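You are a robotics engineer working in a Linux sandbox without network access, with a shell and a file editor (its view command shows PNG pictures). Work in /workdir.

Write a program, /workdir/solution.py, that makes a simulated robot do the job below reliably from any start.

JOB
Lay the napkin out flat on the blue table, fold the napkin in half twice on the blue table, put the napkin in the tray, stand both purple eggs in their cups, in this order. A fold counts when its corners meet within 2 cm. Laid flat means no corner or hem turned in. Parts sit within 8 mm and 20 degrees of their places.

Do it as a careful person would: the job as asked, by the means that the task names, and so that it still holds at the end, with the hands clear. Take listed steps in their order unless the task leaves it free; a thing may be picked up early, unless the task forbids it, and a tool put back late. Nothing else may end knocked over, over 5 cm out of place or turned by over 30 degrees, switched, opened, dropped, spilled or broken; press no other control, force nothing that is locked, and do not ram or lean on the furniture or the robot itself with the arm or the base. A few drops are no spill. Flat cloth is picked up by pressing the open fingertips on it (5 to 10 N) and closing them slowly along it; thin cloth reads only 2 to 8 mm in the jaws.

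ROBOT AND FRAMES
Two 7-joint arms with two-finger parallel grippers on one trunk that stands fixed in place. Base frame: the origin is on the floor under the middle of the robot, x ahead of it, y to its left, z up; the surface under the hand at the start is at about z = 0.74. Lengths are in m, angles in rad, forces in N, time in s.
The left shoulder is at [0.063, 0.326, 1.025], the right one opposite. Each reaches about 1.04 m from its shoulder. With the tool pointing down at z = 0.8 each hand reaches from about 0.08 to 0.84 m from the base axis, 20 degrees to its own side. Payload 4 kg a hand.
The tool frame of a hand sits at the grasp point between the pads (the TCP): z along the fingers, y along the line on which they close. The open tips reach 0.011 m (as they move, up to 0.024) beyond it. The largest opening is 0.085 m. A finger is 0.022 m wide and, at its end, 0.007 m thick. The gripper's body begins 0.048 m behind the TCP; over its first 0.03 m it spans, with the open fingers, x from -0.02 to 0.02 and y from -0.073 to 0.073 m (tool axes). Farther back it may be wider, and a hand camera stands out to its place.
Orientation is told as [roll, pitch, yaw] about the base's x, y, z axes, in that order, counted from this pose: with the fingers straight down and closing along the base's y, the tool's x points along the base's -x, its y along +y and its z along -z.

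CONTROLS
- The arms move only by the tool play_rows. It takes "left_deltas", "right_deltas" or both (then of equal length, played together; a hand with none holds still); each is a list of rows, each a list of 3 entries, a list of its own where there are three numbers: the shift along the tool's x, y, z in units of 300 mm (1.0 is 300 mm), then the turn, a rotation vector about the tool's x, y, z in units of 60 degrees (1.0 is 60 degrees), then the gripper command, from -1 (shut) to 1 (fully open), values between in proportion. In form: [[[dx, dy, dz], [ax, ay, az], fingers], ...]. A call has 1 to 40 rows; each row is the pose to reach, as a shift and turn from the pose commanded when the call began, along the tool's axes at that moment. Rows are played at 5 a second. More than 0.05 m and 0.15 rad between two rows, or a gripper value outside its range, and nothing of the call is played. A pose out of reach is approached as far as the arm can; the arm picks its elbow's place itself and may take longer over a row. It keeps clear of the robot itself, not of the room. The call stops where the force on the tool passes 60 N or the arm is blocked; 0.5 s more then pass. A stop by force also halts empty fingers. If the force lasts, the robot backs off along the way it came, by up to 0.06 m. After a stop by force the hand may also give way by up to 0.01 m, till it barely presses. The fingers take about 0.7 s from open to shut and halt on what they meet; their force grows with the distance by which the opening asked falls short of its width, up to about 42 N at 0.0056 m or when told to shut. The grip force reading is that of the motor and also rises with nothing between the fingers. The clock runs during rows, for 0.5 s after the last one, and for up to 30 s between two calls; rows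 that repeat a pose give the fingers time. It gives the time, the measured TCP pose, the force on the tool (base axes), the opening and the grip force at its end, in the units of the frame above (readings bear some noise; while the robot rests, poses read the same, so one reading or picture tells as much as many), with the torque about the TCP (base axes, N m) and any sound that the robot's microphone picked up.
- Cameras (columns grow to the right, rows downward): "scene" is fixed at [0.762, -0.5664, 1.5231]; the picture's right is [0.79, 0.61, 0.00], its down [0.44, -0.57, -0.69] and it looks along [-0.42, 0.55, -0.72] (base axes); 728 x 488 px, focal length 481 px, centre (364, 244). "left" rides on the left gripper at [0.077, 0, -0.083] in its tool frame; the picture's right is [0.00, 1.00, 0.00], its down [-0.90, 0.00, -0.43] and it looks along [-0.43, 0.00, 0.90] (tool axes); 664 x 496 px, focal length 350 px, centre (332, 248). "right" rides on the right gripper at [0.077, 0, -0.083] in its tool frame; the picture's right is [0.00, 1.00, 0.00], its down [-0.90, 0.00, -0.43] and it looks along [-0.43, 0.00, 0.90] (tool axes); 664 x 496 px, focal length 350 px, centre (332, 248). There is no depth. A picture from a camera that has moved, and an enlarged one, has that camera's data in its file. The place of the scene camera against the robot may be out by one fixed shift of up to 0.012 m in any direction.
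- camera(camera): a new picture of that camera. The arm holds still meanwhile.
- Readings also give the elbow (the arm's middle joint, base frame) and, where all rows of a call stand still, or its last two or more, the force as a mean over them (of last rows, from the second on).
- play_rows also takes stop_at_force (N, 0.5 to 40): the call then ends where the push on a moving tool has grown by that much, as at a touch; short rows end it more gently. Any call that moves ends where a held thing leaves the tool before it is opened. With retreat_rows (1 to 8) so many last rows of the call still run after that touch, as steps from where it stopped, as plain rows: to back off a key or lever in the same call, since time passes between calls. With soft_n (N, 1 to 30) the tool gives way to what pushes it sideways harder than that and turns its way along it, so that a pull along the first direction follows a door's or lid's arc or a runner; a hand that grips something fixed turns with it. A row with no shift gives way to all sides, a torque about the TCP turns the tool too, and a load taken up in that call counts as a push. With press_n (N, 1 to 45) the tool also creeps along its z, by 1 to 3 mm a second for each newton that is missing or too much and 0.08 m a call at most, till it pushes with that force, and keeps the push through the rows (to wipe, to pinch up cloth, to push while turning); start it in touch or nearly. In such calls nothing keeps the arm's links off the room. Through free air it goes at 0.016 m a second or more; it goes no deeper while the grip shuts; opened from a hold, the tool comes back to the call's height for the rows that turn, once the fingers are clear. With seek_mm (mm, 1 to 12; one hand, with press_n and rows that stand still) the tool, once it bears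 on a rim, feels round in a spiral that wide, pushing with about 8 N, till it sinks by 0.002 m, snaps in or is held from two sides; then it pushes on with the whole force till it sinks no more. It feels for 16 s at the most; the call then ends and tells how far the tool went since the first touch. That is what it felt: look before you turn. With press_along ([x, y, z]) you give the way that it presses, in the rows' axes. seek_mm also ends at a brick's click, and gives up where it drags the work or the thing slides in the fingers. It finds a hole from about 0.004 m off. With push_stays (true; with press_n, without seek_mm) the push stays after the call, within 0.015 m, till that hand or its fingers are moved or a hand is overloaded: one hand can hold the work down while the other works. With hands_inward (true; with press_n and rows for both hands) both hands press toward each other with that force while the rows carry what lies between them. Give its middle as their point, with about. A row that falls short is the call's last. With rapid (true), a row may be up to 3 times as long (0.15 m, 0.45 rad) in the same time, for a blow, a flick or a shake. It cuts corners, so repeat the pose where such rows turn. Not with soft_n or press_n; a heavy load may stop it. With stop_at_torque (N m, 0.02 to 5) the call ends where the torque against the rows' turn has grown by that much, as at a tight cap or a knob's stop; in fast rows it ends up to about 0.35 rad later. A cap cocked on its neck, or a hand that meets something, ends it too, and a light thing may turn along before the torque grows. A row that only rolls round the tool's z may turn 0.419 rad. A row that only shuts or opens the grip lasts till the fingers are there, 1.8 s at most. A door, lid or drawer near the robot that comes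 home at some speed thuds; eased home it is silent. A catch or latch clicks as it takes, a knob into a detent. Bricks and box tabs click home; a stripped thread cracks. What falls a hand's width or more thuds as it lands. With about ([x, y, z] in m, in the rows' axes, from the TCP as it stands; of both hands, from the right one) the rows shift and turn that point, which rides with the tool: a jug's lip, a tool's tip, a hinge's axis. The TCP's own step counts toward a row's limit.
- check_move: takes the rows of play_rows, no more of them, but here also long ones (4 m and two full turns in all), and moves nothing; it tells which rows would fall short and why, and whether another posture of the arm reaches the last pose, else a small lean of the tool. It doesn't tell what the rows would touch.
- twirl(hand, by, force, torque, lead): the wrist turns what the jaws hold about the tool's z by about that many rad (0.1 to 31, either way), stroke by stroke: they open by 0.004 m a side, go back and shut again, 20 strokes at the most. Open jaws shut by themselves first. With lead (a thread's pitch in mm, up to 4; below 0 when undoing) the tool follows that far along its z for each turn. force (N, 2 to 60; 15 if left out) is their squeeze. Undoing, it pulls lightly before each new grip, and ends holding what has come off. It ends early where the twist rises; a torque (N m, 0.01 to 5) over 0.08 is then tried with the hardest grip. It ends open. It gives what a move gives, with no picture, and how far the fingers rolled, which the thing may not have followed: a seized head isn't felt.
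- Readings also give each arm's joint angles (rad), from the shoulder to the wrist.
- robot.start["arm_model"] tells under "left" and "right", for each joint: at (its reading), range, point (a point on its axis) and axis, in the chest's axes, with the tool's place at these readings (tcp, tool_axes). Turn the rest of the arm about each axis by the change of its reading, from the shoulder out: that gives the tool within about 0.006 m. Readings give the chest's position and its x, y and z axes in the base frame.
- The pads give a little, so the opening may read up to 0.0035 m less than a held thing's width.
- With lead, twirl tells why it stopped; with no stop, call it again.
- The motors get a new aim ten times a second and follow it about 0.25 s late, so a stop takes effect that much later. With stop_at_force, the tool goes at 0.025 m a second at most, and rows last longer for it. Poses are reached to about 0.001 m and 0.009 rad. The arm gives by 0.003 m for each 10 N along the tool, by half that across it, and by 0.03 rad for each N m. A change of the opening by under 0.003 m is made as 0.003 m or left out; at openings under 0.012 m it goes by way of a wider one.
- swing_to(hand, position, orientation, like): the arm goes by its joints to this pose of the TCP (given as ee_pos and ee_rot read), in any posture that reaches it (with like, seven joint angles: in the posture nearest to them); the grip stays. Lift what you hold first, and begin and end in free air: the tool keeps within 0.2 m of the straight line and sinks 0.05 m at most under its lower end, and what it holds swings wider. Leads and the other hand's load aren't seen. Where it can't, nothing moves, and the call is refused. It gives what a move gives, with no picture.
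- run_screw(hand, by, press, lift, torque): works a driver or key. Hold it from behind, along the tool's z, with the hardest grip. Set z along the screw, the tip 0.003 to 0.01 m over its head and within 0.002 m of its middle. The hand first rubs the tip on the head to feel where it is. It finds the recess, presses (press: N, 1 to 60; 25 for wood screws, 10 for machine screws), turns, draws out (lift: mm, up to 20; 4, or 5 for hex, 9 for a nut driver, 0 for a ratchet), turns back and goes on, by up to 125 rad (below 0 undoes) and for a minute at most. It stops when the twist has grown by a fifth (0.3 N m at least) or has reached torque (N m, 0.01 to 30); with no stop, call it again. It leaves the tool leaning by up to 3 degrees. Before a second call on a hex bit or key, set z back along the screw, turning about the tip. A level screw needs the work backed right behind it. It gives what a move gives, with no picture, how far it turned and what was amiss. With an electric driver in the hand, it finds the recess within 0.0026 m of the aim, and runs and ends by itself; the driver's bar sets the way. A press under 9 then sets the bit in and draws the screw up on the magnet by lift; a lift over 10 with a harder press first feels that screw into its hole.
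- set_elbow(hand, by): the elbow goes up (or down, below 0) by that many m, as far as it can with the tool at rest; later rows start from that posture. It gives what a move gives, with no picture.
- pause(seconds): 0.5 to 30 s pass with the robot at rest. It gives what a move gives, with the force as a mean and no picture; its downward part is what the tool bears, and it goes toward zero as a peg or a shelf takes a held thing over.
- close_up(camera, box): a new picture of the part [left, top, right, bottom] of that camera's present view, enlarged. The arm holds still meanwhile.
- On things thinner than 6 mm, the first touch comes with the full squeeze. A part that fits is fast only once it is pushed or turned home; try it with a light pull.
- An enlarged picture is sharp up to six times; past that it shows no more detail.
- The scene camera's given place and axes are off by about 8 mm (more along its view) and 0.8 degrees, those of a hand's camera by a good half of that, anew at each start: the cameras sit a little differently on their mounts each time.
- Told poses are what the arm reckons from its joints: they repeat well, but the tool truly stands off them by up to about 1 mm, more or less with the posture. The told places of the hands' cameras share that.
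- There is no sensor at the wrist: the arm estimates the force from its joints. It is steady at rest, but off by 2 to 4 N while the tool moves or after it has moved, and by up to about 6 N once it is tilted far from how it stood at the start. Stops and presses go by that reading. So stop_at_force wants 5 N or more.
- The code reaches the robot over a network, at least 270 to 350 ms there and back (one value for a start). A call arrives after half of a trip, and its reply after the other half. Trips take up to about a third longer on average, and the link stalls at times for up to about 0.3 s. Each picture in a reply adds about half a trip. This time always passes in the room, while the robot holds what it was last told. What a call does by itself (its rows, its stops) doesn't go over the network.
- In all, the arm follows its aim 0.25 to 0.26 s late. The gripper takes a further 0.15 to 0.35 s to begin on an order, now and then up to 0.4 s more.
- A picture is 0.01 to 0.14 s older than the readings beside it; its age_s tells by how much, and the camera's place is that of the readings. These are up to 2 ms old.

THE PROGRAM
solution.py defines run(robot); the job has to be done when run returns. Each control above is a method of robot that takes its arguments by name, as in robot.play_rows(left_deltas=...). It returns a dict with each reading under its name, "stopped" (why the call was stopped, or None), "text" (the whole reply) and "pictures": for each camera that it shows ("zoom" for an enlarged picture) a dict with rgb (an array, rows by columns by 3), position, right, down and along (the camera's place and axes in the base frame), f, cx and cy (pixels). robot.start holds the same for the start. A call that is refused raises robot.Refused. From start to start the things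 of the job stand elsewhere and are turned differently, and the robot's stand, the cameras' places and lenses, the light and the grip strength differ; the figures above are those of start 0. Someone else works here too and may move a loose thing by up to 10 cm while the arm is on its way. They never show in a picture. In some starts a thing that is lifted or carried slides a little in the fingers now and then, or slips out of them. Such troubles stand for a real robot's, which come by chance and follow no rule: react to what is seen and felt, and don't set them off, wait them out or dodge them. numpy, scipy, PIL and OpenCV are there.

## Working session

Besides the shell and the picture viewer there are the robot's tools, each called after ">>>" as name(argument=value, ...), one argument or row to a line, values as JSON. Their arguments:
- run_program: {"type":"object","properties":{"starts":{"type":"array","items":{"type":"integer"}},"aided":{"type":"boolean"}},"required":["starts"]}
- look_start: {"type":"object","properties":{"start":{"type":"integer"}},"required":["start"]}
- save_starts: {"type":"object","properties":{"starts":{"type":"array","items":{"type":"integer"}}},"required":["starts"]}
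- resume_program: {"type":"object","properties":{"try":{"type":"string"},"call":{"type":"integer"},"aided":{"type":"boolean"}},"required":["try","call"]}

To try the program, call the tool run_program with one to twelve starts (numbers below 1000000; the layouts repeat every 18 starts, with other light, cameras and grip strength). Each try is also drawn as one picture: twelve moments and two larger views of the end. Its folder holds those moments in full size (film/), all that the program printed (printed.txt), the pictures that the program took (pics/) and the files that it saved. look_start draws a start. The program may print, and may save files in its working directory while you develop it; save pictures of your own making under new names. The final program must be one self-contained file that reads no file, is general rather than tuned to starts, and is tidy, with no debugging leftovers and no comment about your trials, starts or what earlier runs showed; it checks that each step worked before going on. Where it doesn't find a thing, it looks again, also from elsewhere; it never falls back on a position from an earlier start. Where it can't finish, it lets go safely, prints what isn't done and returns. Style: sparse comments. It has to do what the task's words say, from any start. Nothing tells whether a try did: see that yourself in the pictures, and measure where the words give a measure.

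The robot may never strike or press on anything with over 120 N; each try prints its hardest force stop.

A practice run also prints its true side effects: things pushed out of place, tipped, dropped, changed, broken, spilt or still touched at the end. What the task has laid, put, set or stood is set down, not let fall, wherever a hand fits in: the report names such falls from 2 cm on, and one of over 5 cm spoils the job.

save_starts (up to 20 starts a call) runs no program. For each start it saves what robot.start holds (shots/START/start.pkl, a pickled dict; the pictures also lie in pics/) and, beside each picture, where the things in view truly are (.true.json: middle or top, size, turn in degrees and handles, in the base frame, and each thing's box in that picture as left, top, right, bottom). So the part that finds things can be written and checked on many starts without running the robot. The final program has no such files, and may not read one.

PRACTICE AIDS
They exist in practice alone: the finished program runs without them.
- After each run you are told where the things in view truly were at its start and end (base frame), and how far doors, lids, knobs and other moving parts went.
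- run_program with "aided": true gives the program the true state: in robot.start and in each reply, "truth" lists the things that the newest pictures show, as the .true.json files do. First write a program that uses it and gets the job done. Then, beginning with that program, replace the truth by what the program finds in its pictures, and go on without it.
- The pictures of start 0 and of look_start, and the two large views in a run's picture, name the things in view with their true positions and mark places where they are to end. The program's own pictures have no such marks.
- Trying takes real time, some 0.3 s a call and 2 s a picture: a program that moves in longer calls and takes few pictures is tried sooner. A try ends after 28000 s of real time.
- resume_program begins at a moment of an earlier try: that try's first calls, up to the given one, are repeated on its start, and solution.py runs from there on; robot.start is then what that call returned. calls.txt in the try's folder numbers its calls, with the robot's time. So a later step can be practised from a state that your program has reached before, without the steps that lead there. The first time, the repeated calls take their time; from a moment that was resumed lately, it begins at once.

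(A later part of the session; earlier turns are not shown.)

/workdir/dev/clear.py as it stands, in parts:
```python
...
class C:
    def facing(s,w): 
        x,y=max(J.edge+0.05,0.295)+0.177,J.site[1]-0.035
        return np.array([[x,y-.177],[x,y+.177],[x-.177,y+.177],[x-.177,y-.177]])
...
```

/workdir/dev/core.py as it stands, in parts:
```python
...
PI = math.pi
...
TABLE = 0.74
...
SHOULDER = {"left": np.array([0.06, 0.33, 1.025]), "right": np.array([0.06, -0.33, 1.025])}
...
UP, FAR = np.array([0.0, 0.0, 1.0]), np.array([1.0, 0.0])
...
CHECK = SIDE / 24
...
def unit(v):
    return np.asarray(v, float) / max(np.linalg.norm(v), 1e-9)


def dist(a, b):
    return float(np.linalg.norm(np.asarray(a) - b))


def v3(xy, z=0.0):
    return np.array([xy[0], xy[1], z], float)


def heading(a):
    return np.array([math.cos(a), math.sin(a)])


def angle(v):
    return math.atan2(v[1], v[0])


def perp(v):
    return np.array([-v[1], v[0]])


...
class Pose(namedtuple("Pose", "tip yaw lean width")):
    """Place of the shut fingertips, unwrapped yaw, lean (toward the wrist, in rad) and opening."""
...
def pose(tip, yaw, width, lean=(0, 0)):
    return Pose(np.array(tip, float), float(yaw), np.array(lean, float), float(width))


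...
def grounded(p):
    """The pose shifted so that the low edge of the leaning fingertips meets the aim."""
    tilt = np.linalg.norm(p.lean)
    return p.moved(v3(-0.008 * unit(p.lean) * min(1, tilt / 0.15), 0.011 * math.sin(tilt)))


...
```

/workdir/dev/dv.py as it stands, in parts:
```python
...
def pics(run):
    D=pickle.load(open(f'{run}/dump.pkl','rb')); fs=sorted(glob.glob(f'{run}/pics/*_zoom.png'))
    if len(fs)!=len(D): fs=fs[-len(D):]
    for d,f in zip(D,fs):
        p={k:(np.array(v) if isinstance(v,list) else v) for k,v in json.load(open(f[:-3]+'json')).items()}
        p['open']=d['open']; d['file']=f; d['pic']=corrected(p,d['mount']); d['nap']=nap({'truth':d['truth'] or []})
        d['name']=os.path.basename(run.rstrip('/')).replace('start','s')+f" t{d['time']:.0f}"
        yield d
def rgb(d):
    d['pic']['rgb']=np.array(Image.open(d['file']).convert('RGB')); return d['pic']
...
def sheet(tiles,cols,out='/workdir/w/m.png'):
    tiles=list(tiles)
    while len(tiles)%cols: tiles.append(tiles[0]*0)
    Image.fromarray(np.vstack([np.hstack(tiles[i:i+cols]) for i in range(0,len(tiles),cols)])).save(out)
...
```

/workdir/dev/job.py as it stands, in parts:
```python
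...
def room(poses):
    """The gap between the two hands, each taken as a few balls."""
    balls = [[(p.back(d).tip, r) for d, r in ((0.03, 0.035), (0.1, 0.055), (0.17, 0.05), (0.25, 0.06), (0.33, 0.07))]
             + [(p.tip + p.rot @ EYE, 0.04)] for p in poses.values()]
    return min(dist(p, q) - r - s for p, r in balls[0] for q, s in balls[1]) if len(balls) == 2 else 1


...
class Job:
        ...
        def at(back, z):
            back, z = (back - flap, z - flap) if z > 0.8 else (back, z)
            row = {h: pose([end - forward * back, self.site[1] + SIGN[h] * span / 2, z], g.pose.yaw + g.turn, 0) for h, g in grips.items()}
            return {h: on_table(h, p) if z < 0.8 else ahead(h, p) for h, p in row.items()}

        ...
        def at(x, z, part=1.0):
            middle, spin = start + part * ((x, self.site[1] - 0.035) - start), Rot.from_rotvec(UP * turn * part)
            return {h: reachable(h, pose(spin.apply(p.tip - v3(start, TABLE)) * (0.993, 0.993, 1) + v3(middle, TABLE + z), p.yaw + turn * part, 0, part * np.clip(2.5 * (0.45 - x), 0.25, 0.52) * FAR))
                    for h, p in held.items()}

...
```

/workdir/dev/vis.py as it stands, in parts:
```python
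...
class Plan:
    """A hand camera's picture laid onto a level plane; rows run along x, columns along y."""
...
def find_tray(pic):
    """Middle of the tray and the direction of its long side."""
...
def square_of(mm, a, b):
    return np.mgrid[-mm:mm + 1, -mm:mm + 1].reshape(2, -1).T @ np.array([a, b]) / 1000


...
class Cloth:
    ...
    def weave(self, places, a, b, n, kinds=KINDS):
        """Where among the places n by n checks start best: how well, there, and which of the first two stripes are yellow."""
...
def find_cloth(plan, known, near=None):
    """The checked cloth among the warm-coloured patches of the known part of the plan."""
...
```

View /workdir/w/m.png

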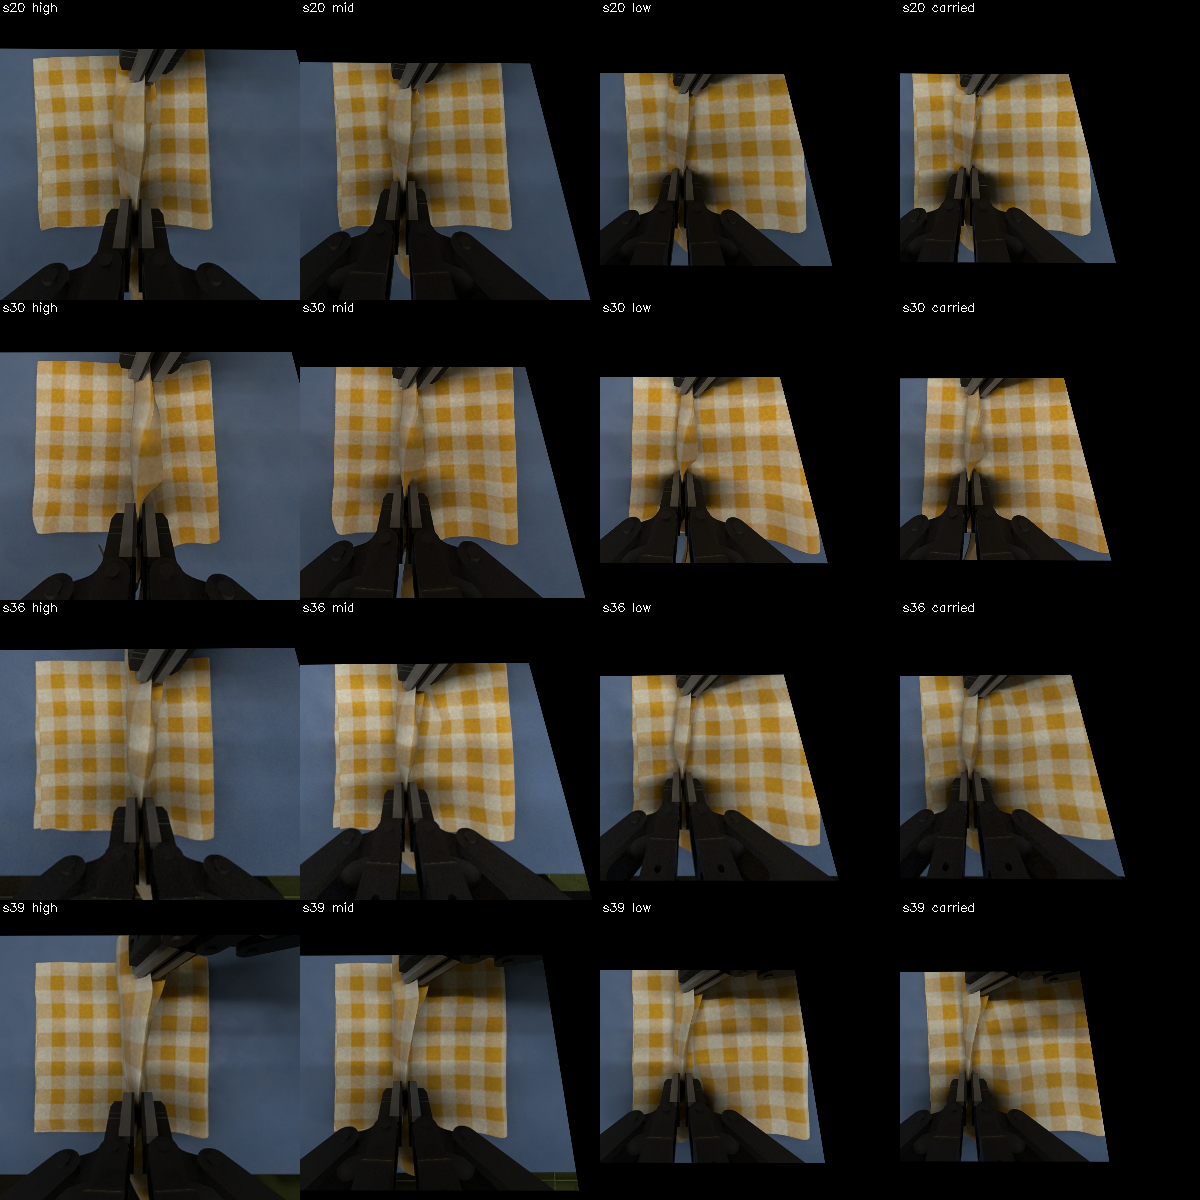

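```bash
cd /workdir/dev; ls ../runs | tail -14; r=$(ls -d ../runs/082_*33); ls $r $r/film; grep -n -B8 -A6 '  ! ' $r/log.txt | tail -40 | cut -c1-260; tail -22 $r/calls.txt | cut -c1-200; cat $r/printed.txt | tail
```

```text
081_start37
081_start39
082_start20
082_start25
082_start26
082_start27
082_start28
082_start29
082_start30
082_start33
082_start34
082_start36
082_start37
082_start39
../runs/082_start33:
calls.txt
dump.pkl
film
film.png
log.txt
pics
printed.txt
solution.py

../runs/082_start33/film:
00_0s.png
01_25s.png
02_38s.png
03_61s.png
04_85s.png
05_103s.png
06_116s.png
07_144s.png
08_177s.png
09_215s.png
10_241s.png
11_276s.png
34-  @high [-118,-14,107] [-132,-32,80] B [-3,0,0] [-3,0,0] [0.0024, 0.0053]
35-  @mid [-85,-12,65] [-100,-31,40] B [-3,0,0] [-3,0,0] [0.0024, 0.0053]
36-  @low [-60,-7,36] [-84,-29,17] B [2,-4,0] [3,-4,0] [0.0024, 0.0048]
37-  @carried [-60,-2,33] [-84,-28,12] B [17,-9,0] [19,-8,0] [0.0024, 0.0053]
38-  arms [0.304, 0.3379, 1.368] [-0.01, 0.613, 0.33, 2.4, 0.932, -0.342, -0.71] [0.3781, -0.068, 1.11] [0.703, 1.375, -0.579, 0.576, 0.129, 0.723, -0.749] [-0.0392, -0.6816]
39-  @opened [-7,-8,12] [-42,-33,17] B [20,-9,0] [21,-8,-1] [0.0, 0.0]
40-  @swept [-7,-7,12] [-36,-23,18] B [20,-9,0] [21,-7,0] [0.0, 0.0]
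41-  @swept [-4,-1,11] [-35,-14,21] B [34,-8,0] [36,-6,0] [0.0, 0.0]
42:   ! 266.5 stopped in row 16 (right hand): the force on the tool passed its limit at 60 N (the readings are from after the stop); the commanded pose is now the measured one
43-  @swept [11,-12,10] [-32,-51,6] B [68,-22,0] [80,-28,-1] [0.0, 0.0]
44-overview 272.0 0.26 top 0.768 [58, 13, 8, 61] z [11, 1, 1, 7] area 0.258 CUT c0k2:0.87(2,5) c3k0:0.70(111,-41)
45-overview 275.3 0.26 top 0.768 [58, 13, 8, 61] z [11, 1, 1, 7] area 0.257 CUT c0k2:0.85(4,3) c3k0:0.59(112,-42)
46-  @look [11,-12,10] [-32,-51,6] B [68,-22,0] [80,-28,-1] []
47-FOLD 275.3 open 0.26 gap 61
48-REDO 275.3
81 232.8 s play_rows
82 234.5 s play_rows
83 237.4 s play_rows
84 241.5 s play_rows
85 243.6 s play_rows
86 244.0 s close_up
87 246.3 s play_rows
88 248.0 s play_rows
89 250.4 s play_rows
90 254.5 s play_rows
91 255.8 s play_rows
92 256.2 s close_up
93 258.4 s play_rows
94 260.2 s play_rows
95 262.3 s play_rows
96 266.5 s play_rows
97 267.9 s play_rows
98 268.3 s close_up
99 272.0 s play_rows
100 272.4 s close_up
101 275.3 s play_rows
102 275.7 s close_up
```

```bash
cd /workdir/dev; cat > t39.py <<'E'
from dv import *
fin={20:(-2,3),25:(2,-7),26:(-13,1),27:(-6,-4),28:(-11,-3),29:(-8,-7),30:(-20,-21),34:(-6,-8),36:(-22,-5),37:(-8,-1),39:(5,3)}
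X=[];Y=[]
for r in sorted(glob.glob('../runs/082_*')):
    s=int(r.split('start')[-1])
    if s not in fin: continue
    d=[d for d in pics(r) if d['tag']=='mid' and d['hand']=='left' and 'f' in d][-1]
    f=d['f']; along, across = unit(f[2] - f[3]), unit(f[0] + f[1] - f[2] - f[3])
    pic=rgb(d); pic['open']=False
    c=(f[1]+f[2])/2-0.1*along
    pl=Plan(pic,c-0.17,c+0.17,0.75)
    xs=np.arange(-0.04,0.25,0.0005); res=[]
    tab=np.percentile(pl.warm[pl.seen],10)
    for near in (0.04,0.05,0.06,0.07,0.08,0.09,0.1):
        pts=f[1]-near*across-xs[:,None]*along
        w=pl.at(pl.warm,pts); sn=pl.at(pl.seen.astype('f4'),pts)>0.99
        k=np.flatnonzero(sn&(w>tab+0.17))
        res.append((xs[k[0]],xs[k[-1]],xs[np.flatnonzero(sn)[-1]]))
    res=np.array(res)*1000
    print(s,fin[s],'left',np.rint(res[:,0]),'crease',np.rint(res[:,1]),'lim',np.rint(res[[0,-1],2]), 'len', round(1000*dist(f[0],f[1])), round(1000*dist(f[2],f[3])))
    X.append([np.median(res[:5,1]),np.median(res[:5,1]-res[:5,0]),np.median(res[:5,0])]);Y.append([fin[s][0],np.mean(fin[s])])
X=np.array(X);Y=np.array(Y)
for j in range(2):
  for k in range(2):
    p=np.polyfit(X[:,j],Y[:,k],1); print(j,k,p[0].round(2),X[:,j].mean(),Y[:,k].mean(),Y[:,k].std().round(1),(Y[:,k]-np.polyval(p,X[:,j])).std().round(1))
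E
python t39.py
```

```text
20 (-2, 3) left [2. 3. 3. 4. 4. 5. 5.] crease [173. 174. 175. 175. 176. 176. 177.] lim [209. 224.] len 354 361
25 (2, -7) left [4. 4. 3. 3. 3. 3. 4.] crease [179. 179. 179. 179. 179. 179. 179.] lim [217. 232.] len 355 360
26 (-13, 1) left [5. 5. 5. 5. 5. 4. 4.] crease [180. 181. 183. 184. 185. 186. 186.] lim [195. 211.] len 355 363
27 (-6, -4) left [4. 4. 4. 4. 4. 4. 4.] crease [177. 177. 178. 179. 179. 179. 180.] lim [217. 232.] len 355 362
28 (-11, -3) left [-0.  0. -0. -0. -0. -1. -1.] crease [184. 184. 185. 185. 185. 185. 185.] lim [201. 217.] len 354 367
29 (-8, -7) left [4. 5. 4. 4. 5. 4. 4.] crease [176. 176. 176. 176. 177. 177. 177.] lim [208. 223.] len 355 365
30 (-20, -21) left [3. 4. 3. 3. 3. 2. 3.] crease [183. 184. 184. 185. 186. 186. 186.] lim [202. 219.] len 355 361
34 (-6, -8) left [3. 3. 4. 3. 3. 3. 3.] crease [178. 179. 180. 180. 181. 181. 182.] lim [204. 219.] len 354 361
36 (-22, -5) left [3. 3. 3. 2. 3. 3. 4.] crease [179. 179. 181. 181. 182. 183. 184.] lim [208. 224.] len 355 363
37 (-8, -1) left [4. 5. 5. 5. 5. 4. 4.] crease [180. 181. 182. 182. 183. 184. 184.] lim [203. 218.] len 356 365
39 (5, 3) left [4. 4. 4. 3. 4. 3. 3.] crease [176. 176. 176. 176. 176. 176. 176.] lim [218. 227.] len 355 362
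0 0 -1.61 179.63636363636382 -8.090909090909092 7.9 5.9
0 1 -1.23 179.63636363636382 -6.2727272727272725 6.2 4.8
1 0 -1.22 176.45454545454564 -8.090909090909092 7.9 6.2
1 1 -0.93 176.45454545454564 -6.2727272727272725 6.2 5.0
```

```bash
cd /workdir/dev; cat > t40.py <<'E'
from dv import *
exec(open('job.py').read().split('class Job')[0])
for r in sorted(glob.glob('../runs/082_*')):
    s=int(r.split('start')[-1])
    d=[d for d in pics(r) if d['tag']=='mid' and d['hand']=='left' and 'f' in d][-1]
    f=d['f']; along, across = unit(f[2] - f[3]), unit(f[0] + f[1] - f[2] - f[3])
    at={h:Pose(*p) for h,p in d['at'].items()}
    o=[]
    for near in (0.024,0.108,0.157):
        point=f[1]-near*across
        pin, start = (grounded(pose(v3(point - behind * along, TABLE + 0.002), at[h].yaw, 0, lean * along)) for h, behind, lean in (("right", 0.15, -0.6), ("left", 0.08, 0.3)))
        o.append((round(dist(pin.wrist,SHOULDER['right']),3), round(dist(start.wrist,SHOULDER['left']),3), round(room({'l':pin,'r':start}),3)))
    print(s,f[1].round(3),at['right'].lean.round(2),at['left'].lean.round(2),o)
r='../runs/082_start33'
ims=[cv2.resize(np.array(Image.open(d['file']).convert('RGB')),(440,330)) for d in pics(r) if d['tag'] in ('carried','opened','swept','folded')][-7:]
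ims.append(cv2.resize(np.array(Image.open(r+'/film/10_241s.png').convert('RGB')),(440,330)))
ims.append(cv2.resize(np.array(Image.open(r+'/film/11_276s.png').convert('RGB')),(440,330)))
sheet(ims,3)
E
python t40.py
```

```text
20 [0.47  0.292] [ 0.38 -0.3 ] [-0.17  0.  ] [(0.481, 0.389, 0.01), (0.417, 0.306, 0.01), (0.384, 0.258, 0.01)]
25 [0.522 0.29 ] [ 0.35 -0.33] [-0.17 -0.  ] [(0.524, 0.441, 0.01), (0.456, 0.357, 0.01), (0.419, 0.309, 0.01)]
26 [0.521 0.242] [ 0.38 -0.3 ] [-0.17 -0.  ] [(0.499, 0.446, 0.01), (0.427, 0.364, 0.01), (0.388, 0.316, 0.01)]
27 [0.468 0.441] [ 0.26 -0.53] [-0.17  0.  ] [(0.584, 0.405, 0.01), (0.533, 0.326, 0.01), (0.507, 0.282, 0.01)]
28 [0.471 0.391] [ 0.31 -0.43] [-0.17  0.  ] [(0.548, 0.396, 0.01), (0.493, 0.314, 0.01), (0.465, 0.267, 0.01)]
29 [0.521 0.339] [ 0.29 -0.42] [-0.17 -0.  ] [(0.556, 0.439, 0.01), (0.491, 0.356, 0.01), (0.456, 0.307, 0.01)]
30 [0.469 0.341] [ 0.37 -0.33] [-0.17  0.  ] [(0.514, 0.388, 0.01), (0.455, 0.305, 0.01), (0.424, 0.256, 0.01)]
33 [0.573 0.441] [-0.01 -0.58] [-0.37 -0.  ] [(0.657, 0.505, 0.01), (0.596, 0.424, 0.01), (0.564, 0.378, 0.01)]
34 [0.47 0.24] [ 0.38 -0.31] [-0.17  0.  ] [(0.454, 0.396, 0.01), (0.385, 0.315, 0.01), (0.348, 0.268, 0.01)]
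36 [0.472 0.341] [ 0.36 -0.33] [-0.17  0.  ] [(0.516, 0.391, 0.01), (0.456, 0.308, 0.01), (0.425, 0.259, 0.01)]
37 [0.47  0.293] [ 0.38 -0.31] [-0.17  0.  ] [(0.483, 0.389, 0.01), (0.42, 0.306, 0.01), (0.386, 0.258, 0.01)]
39 [0.571 0.391] [ 0.1  -0.53] [-0.28  0.  ] [(0.624, 0.493, 0.01), (0.562, 0.411, 0.01), (0.528, 0.363, 0.01)]
```

View /workdir/w/m.png

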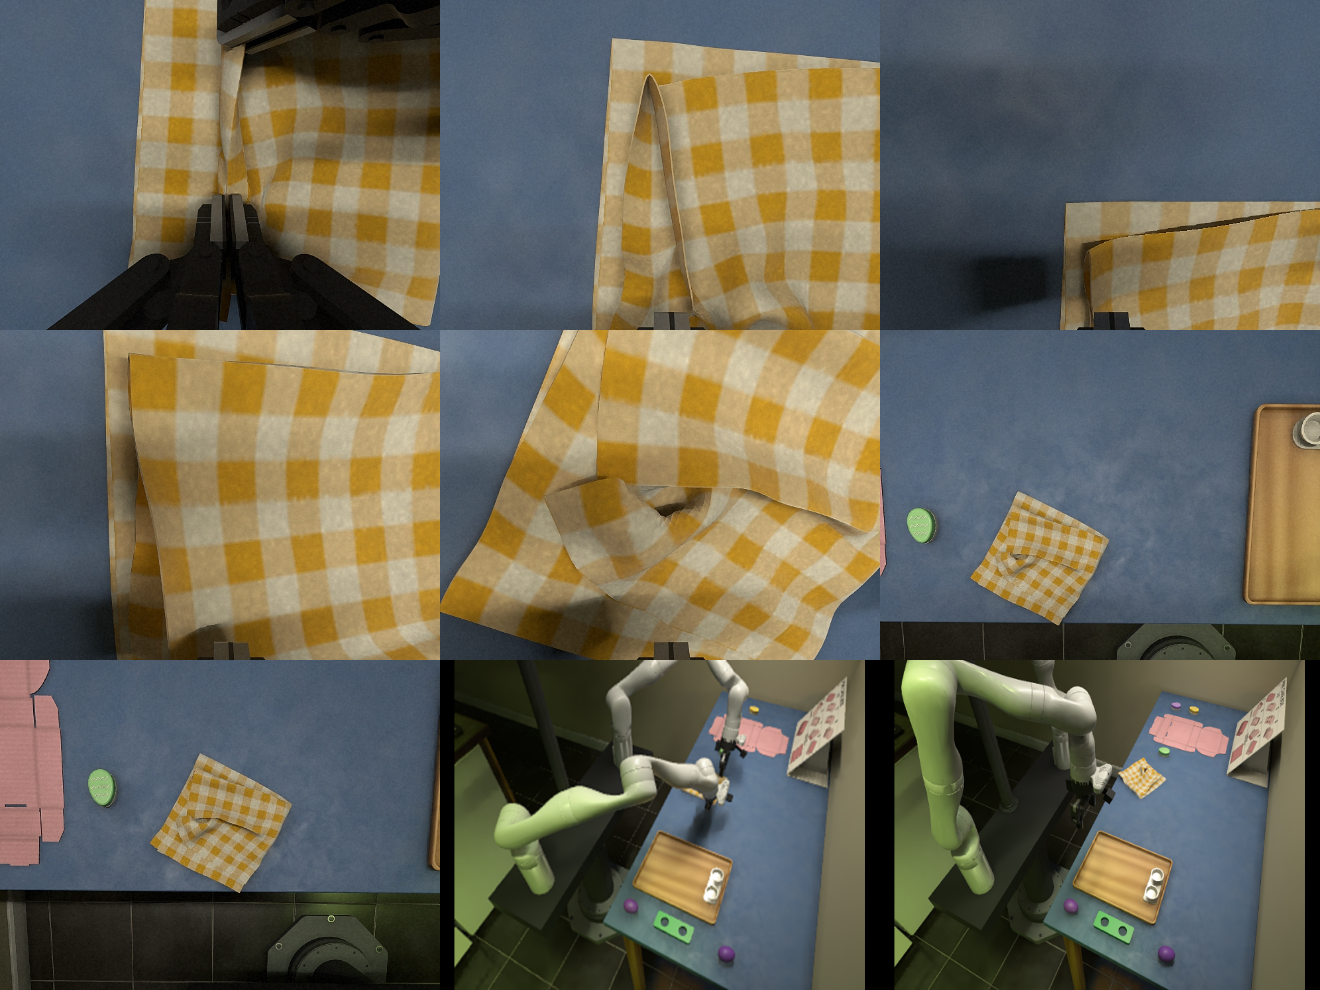

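```bash
cd /workdir/dev; for r in ../runs/08[012]_*; do echo -n "$(basename $r | sed s/start//) "; grep -E '^FOLD|  corner|^TRAY|REJECT|REDO' $r/log.txt | awk '/^FOLD/{ if ($4<0.38) {s=1; printf " | F %s", $6} else s=0; next} /^TRAY/{s=1; printf " | T %s off %s%s seen %s%s", $4,$9,$10,$12,$13; next} /REJECT|REDO/{printf " %s",$1; next} s{sub(/  corner left/,""); gsub(/\.0/,""); gsub(/, /,","); printf "%s", $0}' ; echo; done | cut -c1-230
```

```text
080_20  | F 13 [179,180,177,182] 4 0.98 [1,-8] | T 16 off [0.0,3.0] seen [2.0,5.0] [170,173,176,172] 2 0.97 [1,-14]
080_26  | F 18 [181,193,182,180] 7 0.99 [4,-8] | T 17 off [5.0,-6.0] seen [4.0,-6.0] [158,178,179,171] 15 0.98 [3,-13]
080_27  | F 28 [192,180,186,182] 3 0.97 [6,-24] | T 26 off [2.0,-9.0] seen [5.0,-5.0] [178,175,190,168] 2 0.9 [3,-5]
080_28  | F 17 [179,181,187,183] 5 0.9 [2,-12] | T 16 off [2.0,-3.0] seen [3.0,2.0] [167,178,187,161] 7 0.95 [3,-18]
080_29  | F 27 [191,190,188,179] 5 0.98 [4,-1] | T 20 off [2.0,0.0] seen [6.0,2.0] [172,170,174,176] 15 0.97 [2,-1]
080_30  | F 11 [179,184,181,185] 5 0.97 [0,-9] | T 11 off [7.0,3.0] seen [8.0,1.0] [164,171,176,178] 10 0.97 [1,-8]
080_33  | F 33 [180,181,184,178] 7 0.33 False | F 32 [178,181,189,177] 7 0.57 False | T 29 off [4.0,-12.0] seen [7.0,-9.0] REJECT
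080_34  | F 13 [180,187,180,180] 5 0.99 [3,-10] | T 16 off [4.0,-1.0] seen [5.0,-2.0] [162,171,178,174] 17 0.96 [-1,-16]
080_35 
080_36  | F 32 [198,183,182,181] 1 0.98 [3,-29] | T 30 off [2.0,-3.0] seen [6.0,1.0] [176,175,187,175] 5 0.96 [-2,-11]
080_37  | F 10 [182,185,179,185] 4 0.54 False | T 11 off [0.0,5.0] seen [2.0,6.0] [168,173,174,174] 6 0.97 [-2,-13]
080_39  | F 52 [195,179,199,181] 3 0.85 [3,-32] | T 52 off [12.0,-19.0] seen [13.0,-10.0] REJECT
081_20  | F 126 [182,191,179,180] 4 0.2 False | T 128 off [-1.0,6.0] seen [2.0,8.0] [174,184,172,171] 4 0.16 False REJECT
081_22  | F 16 [181,191,176,180] 5 0.92 [6,-3] | T 21 off [0.0,6.0] seen [2.0,4.0] [175,180,171,173] 3 0.93 [3,-4]
081_25  | F 27 [176,188,185,177] 13 0.93 [-0,-20] | T 27 off [4.0,0.0] seen [6.0,3.0] [167,176,188,165] 8 0.49 False REJECT
081_26  | F 33 [191,203,181,182] 12 0.55 False | T 32 off [6.0,-6.0] seen [7.0,-3.0] [166,185,184,168] 15 0.85 [0,-14]
081_27  | F 11 [182,190,180,180] 3 0.95 [5,-2] | T 9 off [-2.0,1.0] seen [2.0,-1.0] [170,173,169,174] 13 0.98 [-1,-0]
081_28  | F 17 [180,187,180,181] 8 0.92 [1,-15] | T 17 off [1.0,6.0] seen [4.0,8.0] REJECT
081_29  | F 9 [182,181,181,179] 2 0.98 [2,-2] | T 10 off [0.0,4.0] seen [2.0,4.0] [164,178,170,169] 3 0.98 [2,0]
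081_30  | F 19 [181,180,175,180] 6 0.9 [8,0] | T 17 off [0.0,7.0] seen [2.0,9.0] REJECT
081_33  | F 60 [187,178,192,179] 4 0.22 False | T 61 off [10.0,-17.0] seen [12.0,-10.0] REJECT
081_36  | F 32 [194,183,192,182] 1 0.98 [5,-30] | T 30 off [-2.0,1.0] seen [4.0,5.0] [191,174,193,177] 11 0.99 [-7,-32] REJECT
081_37  | F 12 [182,185,180,180] 7 0.92 [1,-6] | T 11 off [5.0,0.0] seen [6.0,1.0] [159,176,183,168] 7 0.85 [2,-10]
081_39  | F 8 [181,183,180,181] 1 0.98 [0,-2] | T 8 off [0.0,-4.0] seen [5.0,-5.0] [174,178,168,169] 12 0.98 [-1,1]
082_20  | F 8 [178,185,181,174] 1 0.98 [3,-3]
082_25  | F 15 [179,192,179,176] 6 0.93 [12,1]
082_26  | F 17 [179,180,181,178] 4 0.98 [1,-15]
082_27  | F 7 [179,180,180,179] 3 0.97 [1,-5]
082_28  | F 18 [179,189,179,178] 6 0.89 [1,-8]
082_29  | F 13 [179,185,184,174] 8 0.98 [8,-8]
082_30  | F 44 [179,188,187,179] 11 0.87 [2,-23]
082_33  | F 61 REDO
082_34  | F 14 [179,179,183,179] 2 0.99 [2,-12]
082_36  | F 23 [178,182,181,176] 5 0.87 [0,-17]
082_37  | F 16 [178,188,187,180] 9 0.95 [1,-14]
082_39  | F 9 [178,180,181,179] 4 0.98 [3,-1]
```

```bash
cd /workdir/dev; cat > t41.py <<'E'
from dv import *
def landmark(cloth):
    f = cloth.facing(FAR)
    a, b = unit(f[1] - f[0]), unit(f[3] - f[0])
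    m, p, kind = cloth.weave(cloth.middle - 2 * CHECK * (a + b) + square_of(8, a, b), a, b, 4)
    return np.array([a, b]) @ (cloth.middle - p), kind, m
def relocate(cloth, near, way, off, kind):
    best=[]
    for t in np.arange(-0.35,0.36,0.05):
        a=heading(angle(way)+PI/2+t); b=perp(a)
        m,p,_=cloth.weave(near-off@[a,b]+square_of(12,a,b),a,b,4,[kind])
        best.append((m,t,*(p+off@[a,b])))
    return max(best)
for r in sorted(glob.glob('../runs/08[01]_*')):
    ds=list(pics(r))
    fo=[i for i,d in enumerate(ds) if d['tag']=='folded']
    if not fo or not any(d['tag']=='steer' for d in ds): continue
    k=max(i for i in fo if i<[j for j,d in enumerate(ds) if d['tag']=='steer'][0])
    d=ds[k]; T=d['nap']; c=np.array(T['centre'][:2])
    pl=Plan(rgb(d),c-0.16,c+0.16,0.741); cl=find_cloth(pl,np.ones(pl.seen.shape,bool))
    off,kind,m=landmark(cl)
    out=f"{os.path.basename(r)[:3]}_{r[-2:]} mid-true {np.rint(1000*(cl.middle-c))} m{m:.2f} |"
    for d in ds[k+1:]:
        if d['tag'] in('steer','tray') and d['nap'] and d['nap']['centre'][2]<0.78:
            tr=next((t for t in d['truth'] if 'tray' in t['name']),None)
            if not tr: continue
            tc=np.array((tr.get("centre") or tr.get("top") or tr["top_centre"])[:2]); c=np.array(d['nap']['centre'][:2])
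            if dist(c,tc)>0.05: continue
            pl=Plan(rgb(d),tc-0.2,tc+0.2,0.752); cl.plan=pl
            m,t,x,y=relocate(cl,tc*0.5+c*0.5,FAR,off,kind)
            out+=f" {d['tag'][0]} {np.rint(1000*(np.array([x,y])-c)).astype(int)} {m:.2f} {t:.2f} T{np.rint(1000*(c-tc)).astype(int)}"
    print(out)
E
time python t41.py
```

```text
080_20 mid-true [4. 0.] m0.97 | s [ 4 -5] 0.99 -0.25 T[-1 13] s [ 3 -5] 0.99 -0.20 T[0 3] t [ 4 -6] 0.99 -0.20 T[0 3]
080_26 mid-true [ 1. -1.] m0.97 | s [ 5 -2] 0.95 -0.00 T[-7 -4] s [ 4 -1] 0.95 0.15 T[ 5 -6] s [ 6 -1] 0.96 0.15 T[ 4 -5] t [ 6 -3] 0.99 0.10 T[ 5 -6]
080_27 mid-true [1. 3.] m0.99 | s [3 2] 0.90 0.05 T[-4 -5] s [2 2] 0.90 0.10 T[ 2 -9] t [2 1] 0.99 0.05 T[ 2 -9]
080_28 mid-true [4. 2.] m0.98 | s [ 6 -3] 0.88 -0.10 T[-5  1] s [ 7 -4] 0.88 -0.00 T[ 2 -3] t [7 0] 0.99 0.05 T[ 2 -3]
080_29 mid-true [3. 3.] m0.98 | s [ 5 -5] 0.99 -0.20 T[-2  7] s [ 5 -6] 0.99 -0.15 T[2 1] t [ 5 -6] 0.99 -0.15 T[2 0]
080_30 mid-true [ 3. -2.] m0.98 | s [ 4 -3] 0.99 -0.15 T[-2  6] s [ 5 -3] 0.99 -0.05 T[4 2] s [ 5 -4] 0.98 -0.05 T[6 3] t [ 6 -4] 0.99 -0.00 T[7 3]
080_33 mid-true [3. 3.] m0.79 | s [3 0] 0.98 0.15 T[-10 -10] s [3 1] 0.97 0.30 T[  3 -13] s [3 0] 0.97 0.30 T[  4 -12] t [3 0] 0.98 0.30 T[  4 -12]
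080_34 mid-true [ 3. -3.] m0.97 | s [ 4 -6] 0.95 -0.15 T[0 6] s [ 4 -6] 0.94 -0.10 T[4 0] t [ 6 -5] 0.97 -0.05 T[ 4 -1]
080_36 mid-true [4. 5.] m0.96 | s [3 0] 0.98 -0.20 T[-1  5] s [3 0] 0.99 -0.20 T[ 2 -3] t [ 2 -1] 0.99 -0.20 T[ 2 -3]
080_37 mid-true [4. 0.] m0.92 | s [ 7 -7] 0.98 -0.20 T[-3 13] s [ 6 -6] 0.98 -0.20 T[0 5] t [ 7 -7] 0.99 -0.20 T[0 5]
080_39 mid-true [1. 8.] m0.99 | s [1 5] 0.95 -0.10 T[  8 -10] s [2 6] 0.92 -0.15 T[ 12 -15] s [1 5] 0.90 -0.20 T[ 12 -18] t [2 7] 0.98 -0.15 T[ 12 -19]
081_20 mid-true [4. 2.] m0.85 | s [ 7 -1] 0.96 -0.15 T[-4 13] s [ 7 -1] 0.96 -0.15 T[-1  7] t [ 7 -1] 0.96 -0.15 T[-1  6]
081_22 mid-true [ 3. -1.] m0.97 | s [ 3 -5] 0.99 -0.20 T[-3 15] s [ 4 -4] 0.99 -0.15 T[0 6] t [ 4 -5] 0.99 -0.15 T[0 6]
081_25 mid-true [ 2. -1.] m0.95 | s [  6 -10] 0.94 -0.10 T[-1  6] s [  6 -10] 0.94 -0.10 T[4 0] t [ 7 -7] 0.99 -0.05 T[4 0]
081_26 mid-true [2. 3.] m0.88 | s [ 3 -6] 0.88 -0.10 T[-1 -1] s [ 4 -5] 0.87 -0.00 T[ 5 -6] s [ 4 -4] 0.87 0.05 T[ 7 -5] t [ 6 -3] 0.95 0.05 T[ 6 -6]
081_27 mid-true [2. 1.] m0.97 | s [ 3 -8] 0.81 -0.20 T[ 1 12] s [ 4 -8] 0.79 -0.30 T[ 0 -1] s [ 3 -8] 0.81 -0.30 T[1 1] t [ 6 -7] 0.99 -0.25 T[-2  1]
081_28 mid-true [ 6. -0.] m0.95 | s [ 7 -3] 0.99 -0.20 T[-1 15] s [ 7 -2] 0.99 -0.20 T[1 6] t [ 6 -2] 0.99 -0.20 T[1 6]
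081_29 mid-true [ 4. -3.] m0.99 | s [ 4 -3] 0.98 -0.15 T[-10   6] s [ 5 -3] 0.99 -0.00 T[-1  3] s [ 4 -3] 0.99 -0.00 T[0 4] t [ 4 -4] 0.99 -0.00 T[0 4]
081_30 mid-true [3. 1.] m0.99 | s [ 6 -2] 0.99 -0.20 T[-6 13] s [ 5 -1] 0.99 -0.15 T[0 7] t [ 5 -2] 0.99 -0.15 T[0 7]
081_33 mid-true [4. 6.] m0.99 | s [5 3] 0.88 0.10 T[ -5 -13] s [4 3] 0.87 0.20 T[  6 -17] s [4 3] 0.87 0.25 T[  9 -17] t [4 2] 0.95 0.20 T[ 10 -17]
081_36 mid-true [3. 4.] m0.98 | s [4 4] 0.99 -0.15 T[-3 10] s [4 4] 0.99 -0.20 T[-1  1] t [4 2] 0.99 -0.20 T[-2  1]
081_37 mid-true [3. 3.] m0.97 | s [ 5 -3] 0.93 -0.20 T[1 7] s [ 4 -3] 0.93 -0.15 T[5 0] t [ 4 -2] 0.95 -0.15 T[5 0]
081_39 mid-true [ 3. -0.] m0.98 | s [ 8 -2] 0.99 0.10 T[-11  -1] s [ 8 -2] 0.99 0.25 T[ 1 -4] s [ 8 -2] 0.99 0.25 T[ 1 -4] t [ 8 -2] 0.99 0.25 T[ 0 -4]
real	0m8.070s
user	0m7.728s
sys	0m0.445s
```

```bash
cd /workdir/dev; head -c 600 cal30.py; echo; for i in $(seq 25 82); do r=$(ls -d ../runs/$(printf %03d $i)_* 2>/dev/null | head -1); [ -n "$r" ] && grep -q '^calib' $r/log.txt 2>/dev/null && echo -n "$i:$(ls -d ../runs/$(printf %03d $i)_* | wc -l) "; done
```

```text
KNOWN = {(0.4328, 0.1915, 1.1021): [18, [-0.0008, -0.0035, -0.0037, -0.0004, 0.0027, -0.0033], [0.001, 0.0019, -0.0052, 0.0003, 0.0006, -0.0081], [[0.5762, -0.1458], [0.5763, -0.2142]], [0.452, -0.18], [1.0, 0.0]], (0.3679, 0.1152, 1.1663): [19, [-0.0023, -0.0061, -0.0041, 0.002, 0.0024, 0.001], [0.0077, 0.004, 0.0004, 0.003, -0.0005, 0.0044], [[0.5757, -0.1965], [0.5757, -0.2648]], [0.452, -0.231], [1.0, 0.0]], (0.4326, 0.191, 1.1335): [20, [0.0023, 0.0015, 0.006, 0.0025, -0.0024, 0.001], [-0.0037, 0.0051, -0.0042, -0.0041, -0.0044, -0.0045], [[0.5262, -0.1956], [0.5263, -0.2641]], [0.402, 
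57:12 67:12 68:12 69:12 70:12 71:12 72:12 76:12 77:12 78:12 79:12 80:12 81:12 82:12 
```

```bash
cd /workdir/dev; grep -n "def known" -A16 cal30.py | cut -c1-200; for r in ../runs/0[3-8]*; do [ -f $r/log.txt ] && [ "$(grep -c '^cups right' $r/log.txt)" -gt 0 ] && echo -n "$(basename $r) "; done; echo; cat > t42.py <<'E'
from dv import *
T=[]
for r in sorted(glob.glob('../runs/057_*')):
    d=next(pics(r)); pic=rgb(d)
    tray=find_tray(pic)
    pl=Plan(pic,(0.0,-0.6),(0.9,0.3),TABLE,0.003)
    im=np.ascontiguousarray(pl.rgb[:300,:300][::-1,::-1].clip(0,255).astype('u1'))
    T.append(im); print(r,tray and tray[0].round(3))
sheet(T,4)
E
python t42.py
```

```text
6:def known(robot):
7-    J = Job(robot); A = J.arms
8-    sid, l, r, J.cups, J.tray, J.tray_way = map(np.array, KNOWN[min(KNOWN, key=lambda k: dist(k, robot.start["pictures"]["left"]["position"]))])
9-    A.mount, J.edge = {"left": l, "right": r}, J.tray[0] - 0.205
10-    log("calib 0", l, r, J.cups); log("tray", J.tray, J.tray_way); log("start", sid)
11-    J.site = np.array([max(J.edge + 0.05, 0.31) + SIDE / 2, J.tray[1] + 0.38])
12-    A.swing("right", pose([0.45, -0.28, 1.02], PI, OPEN))
13-    A.swing("left", pose([0.45, 0.26, 1.02], PI, OPEN))
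14-    return J, A, int(sid)
15-
16-
17:def known_as(robot, sid):
18-    J = Job(robot); A = J.arms
19-    _, l, r, J.cups, J.tray, J.tray_way = map(np.array, next(v for v in KNOWN.values() if v[0] == sid))
20-    A.mount, J.edge = {"left": l, "right": r}, J.tray[0] - 0.205
21-    J.site = np.array([max(J.edge + 0.05, 0.31) + SIDE / 2, J.tray[1] + 0.38])
22-    return J, A
057_start18 057_start19 057_start20 057_start21 057_start22 057_start23 057_start24 057_start25 057_start26 057_start27 057_start28 057_start29 067_start30 067_start31 067_start32 067_start33 067_start34 067_start35 067_start36 067_start37 067_start38 067_start39 067_start40 067_start41 
../runs/057_start18 [ 0.45  -0.179]
../runs/057_start19 [ 0.447 -0.225]
../runs/057_start20 [ 0.4  -0.23]
../runs/057_start21 [ 0.549 -0.129]
../runs/057_start22 [ 0.503 -0.232]
../runs/057_start23 [ 0.454 -0.132]
../runs/057_start24 [ 0.496 -0.228]
../runs/057_start25 [ 0.507 -0.225]
../runs/057_start26 [ 0.503 -0.28 ]
../runs/057_start27 [ 0.401 -0.081]
../runs/057_start28 [ 0.406 -0.135]
../runs/057_start29 [ 0.506 -0.183]
```

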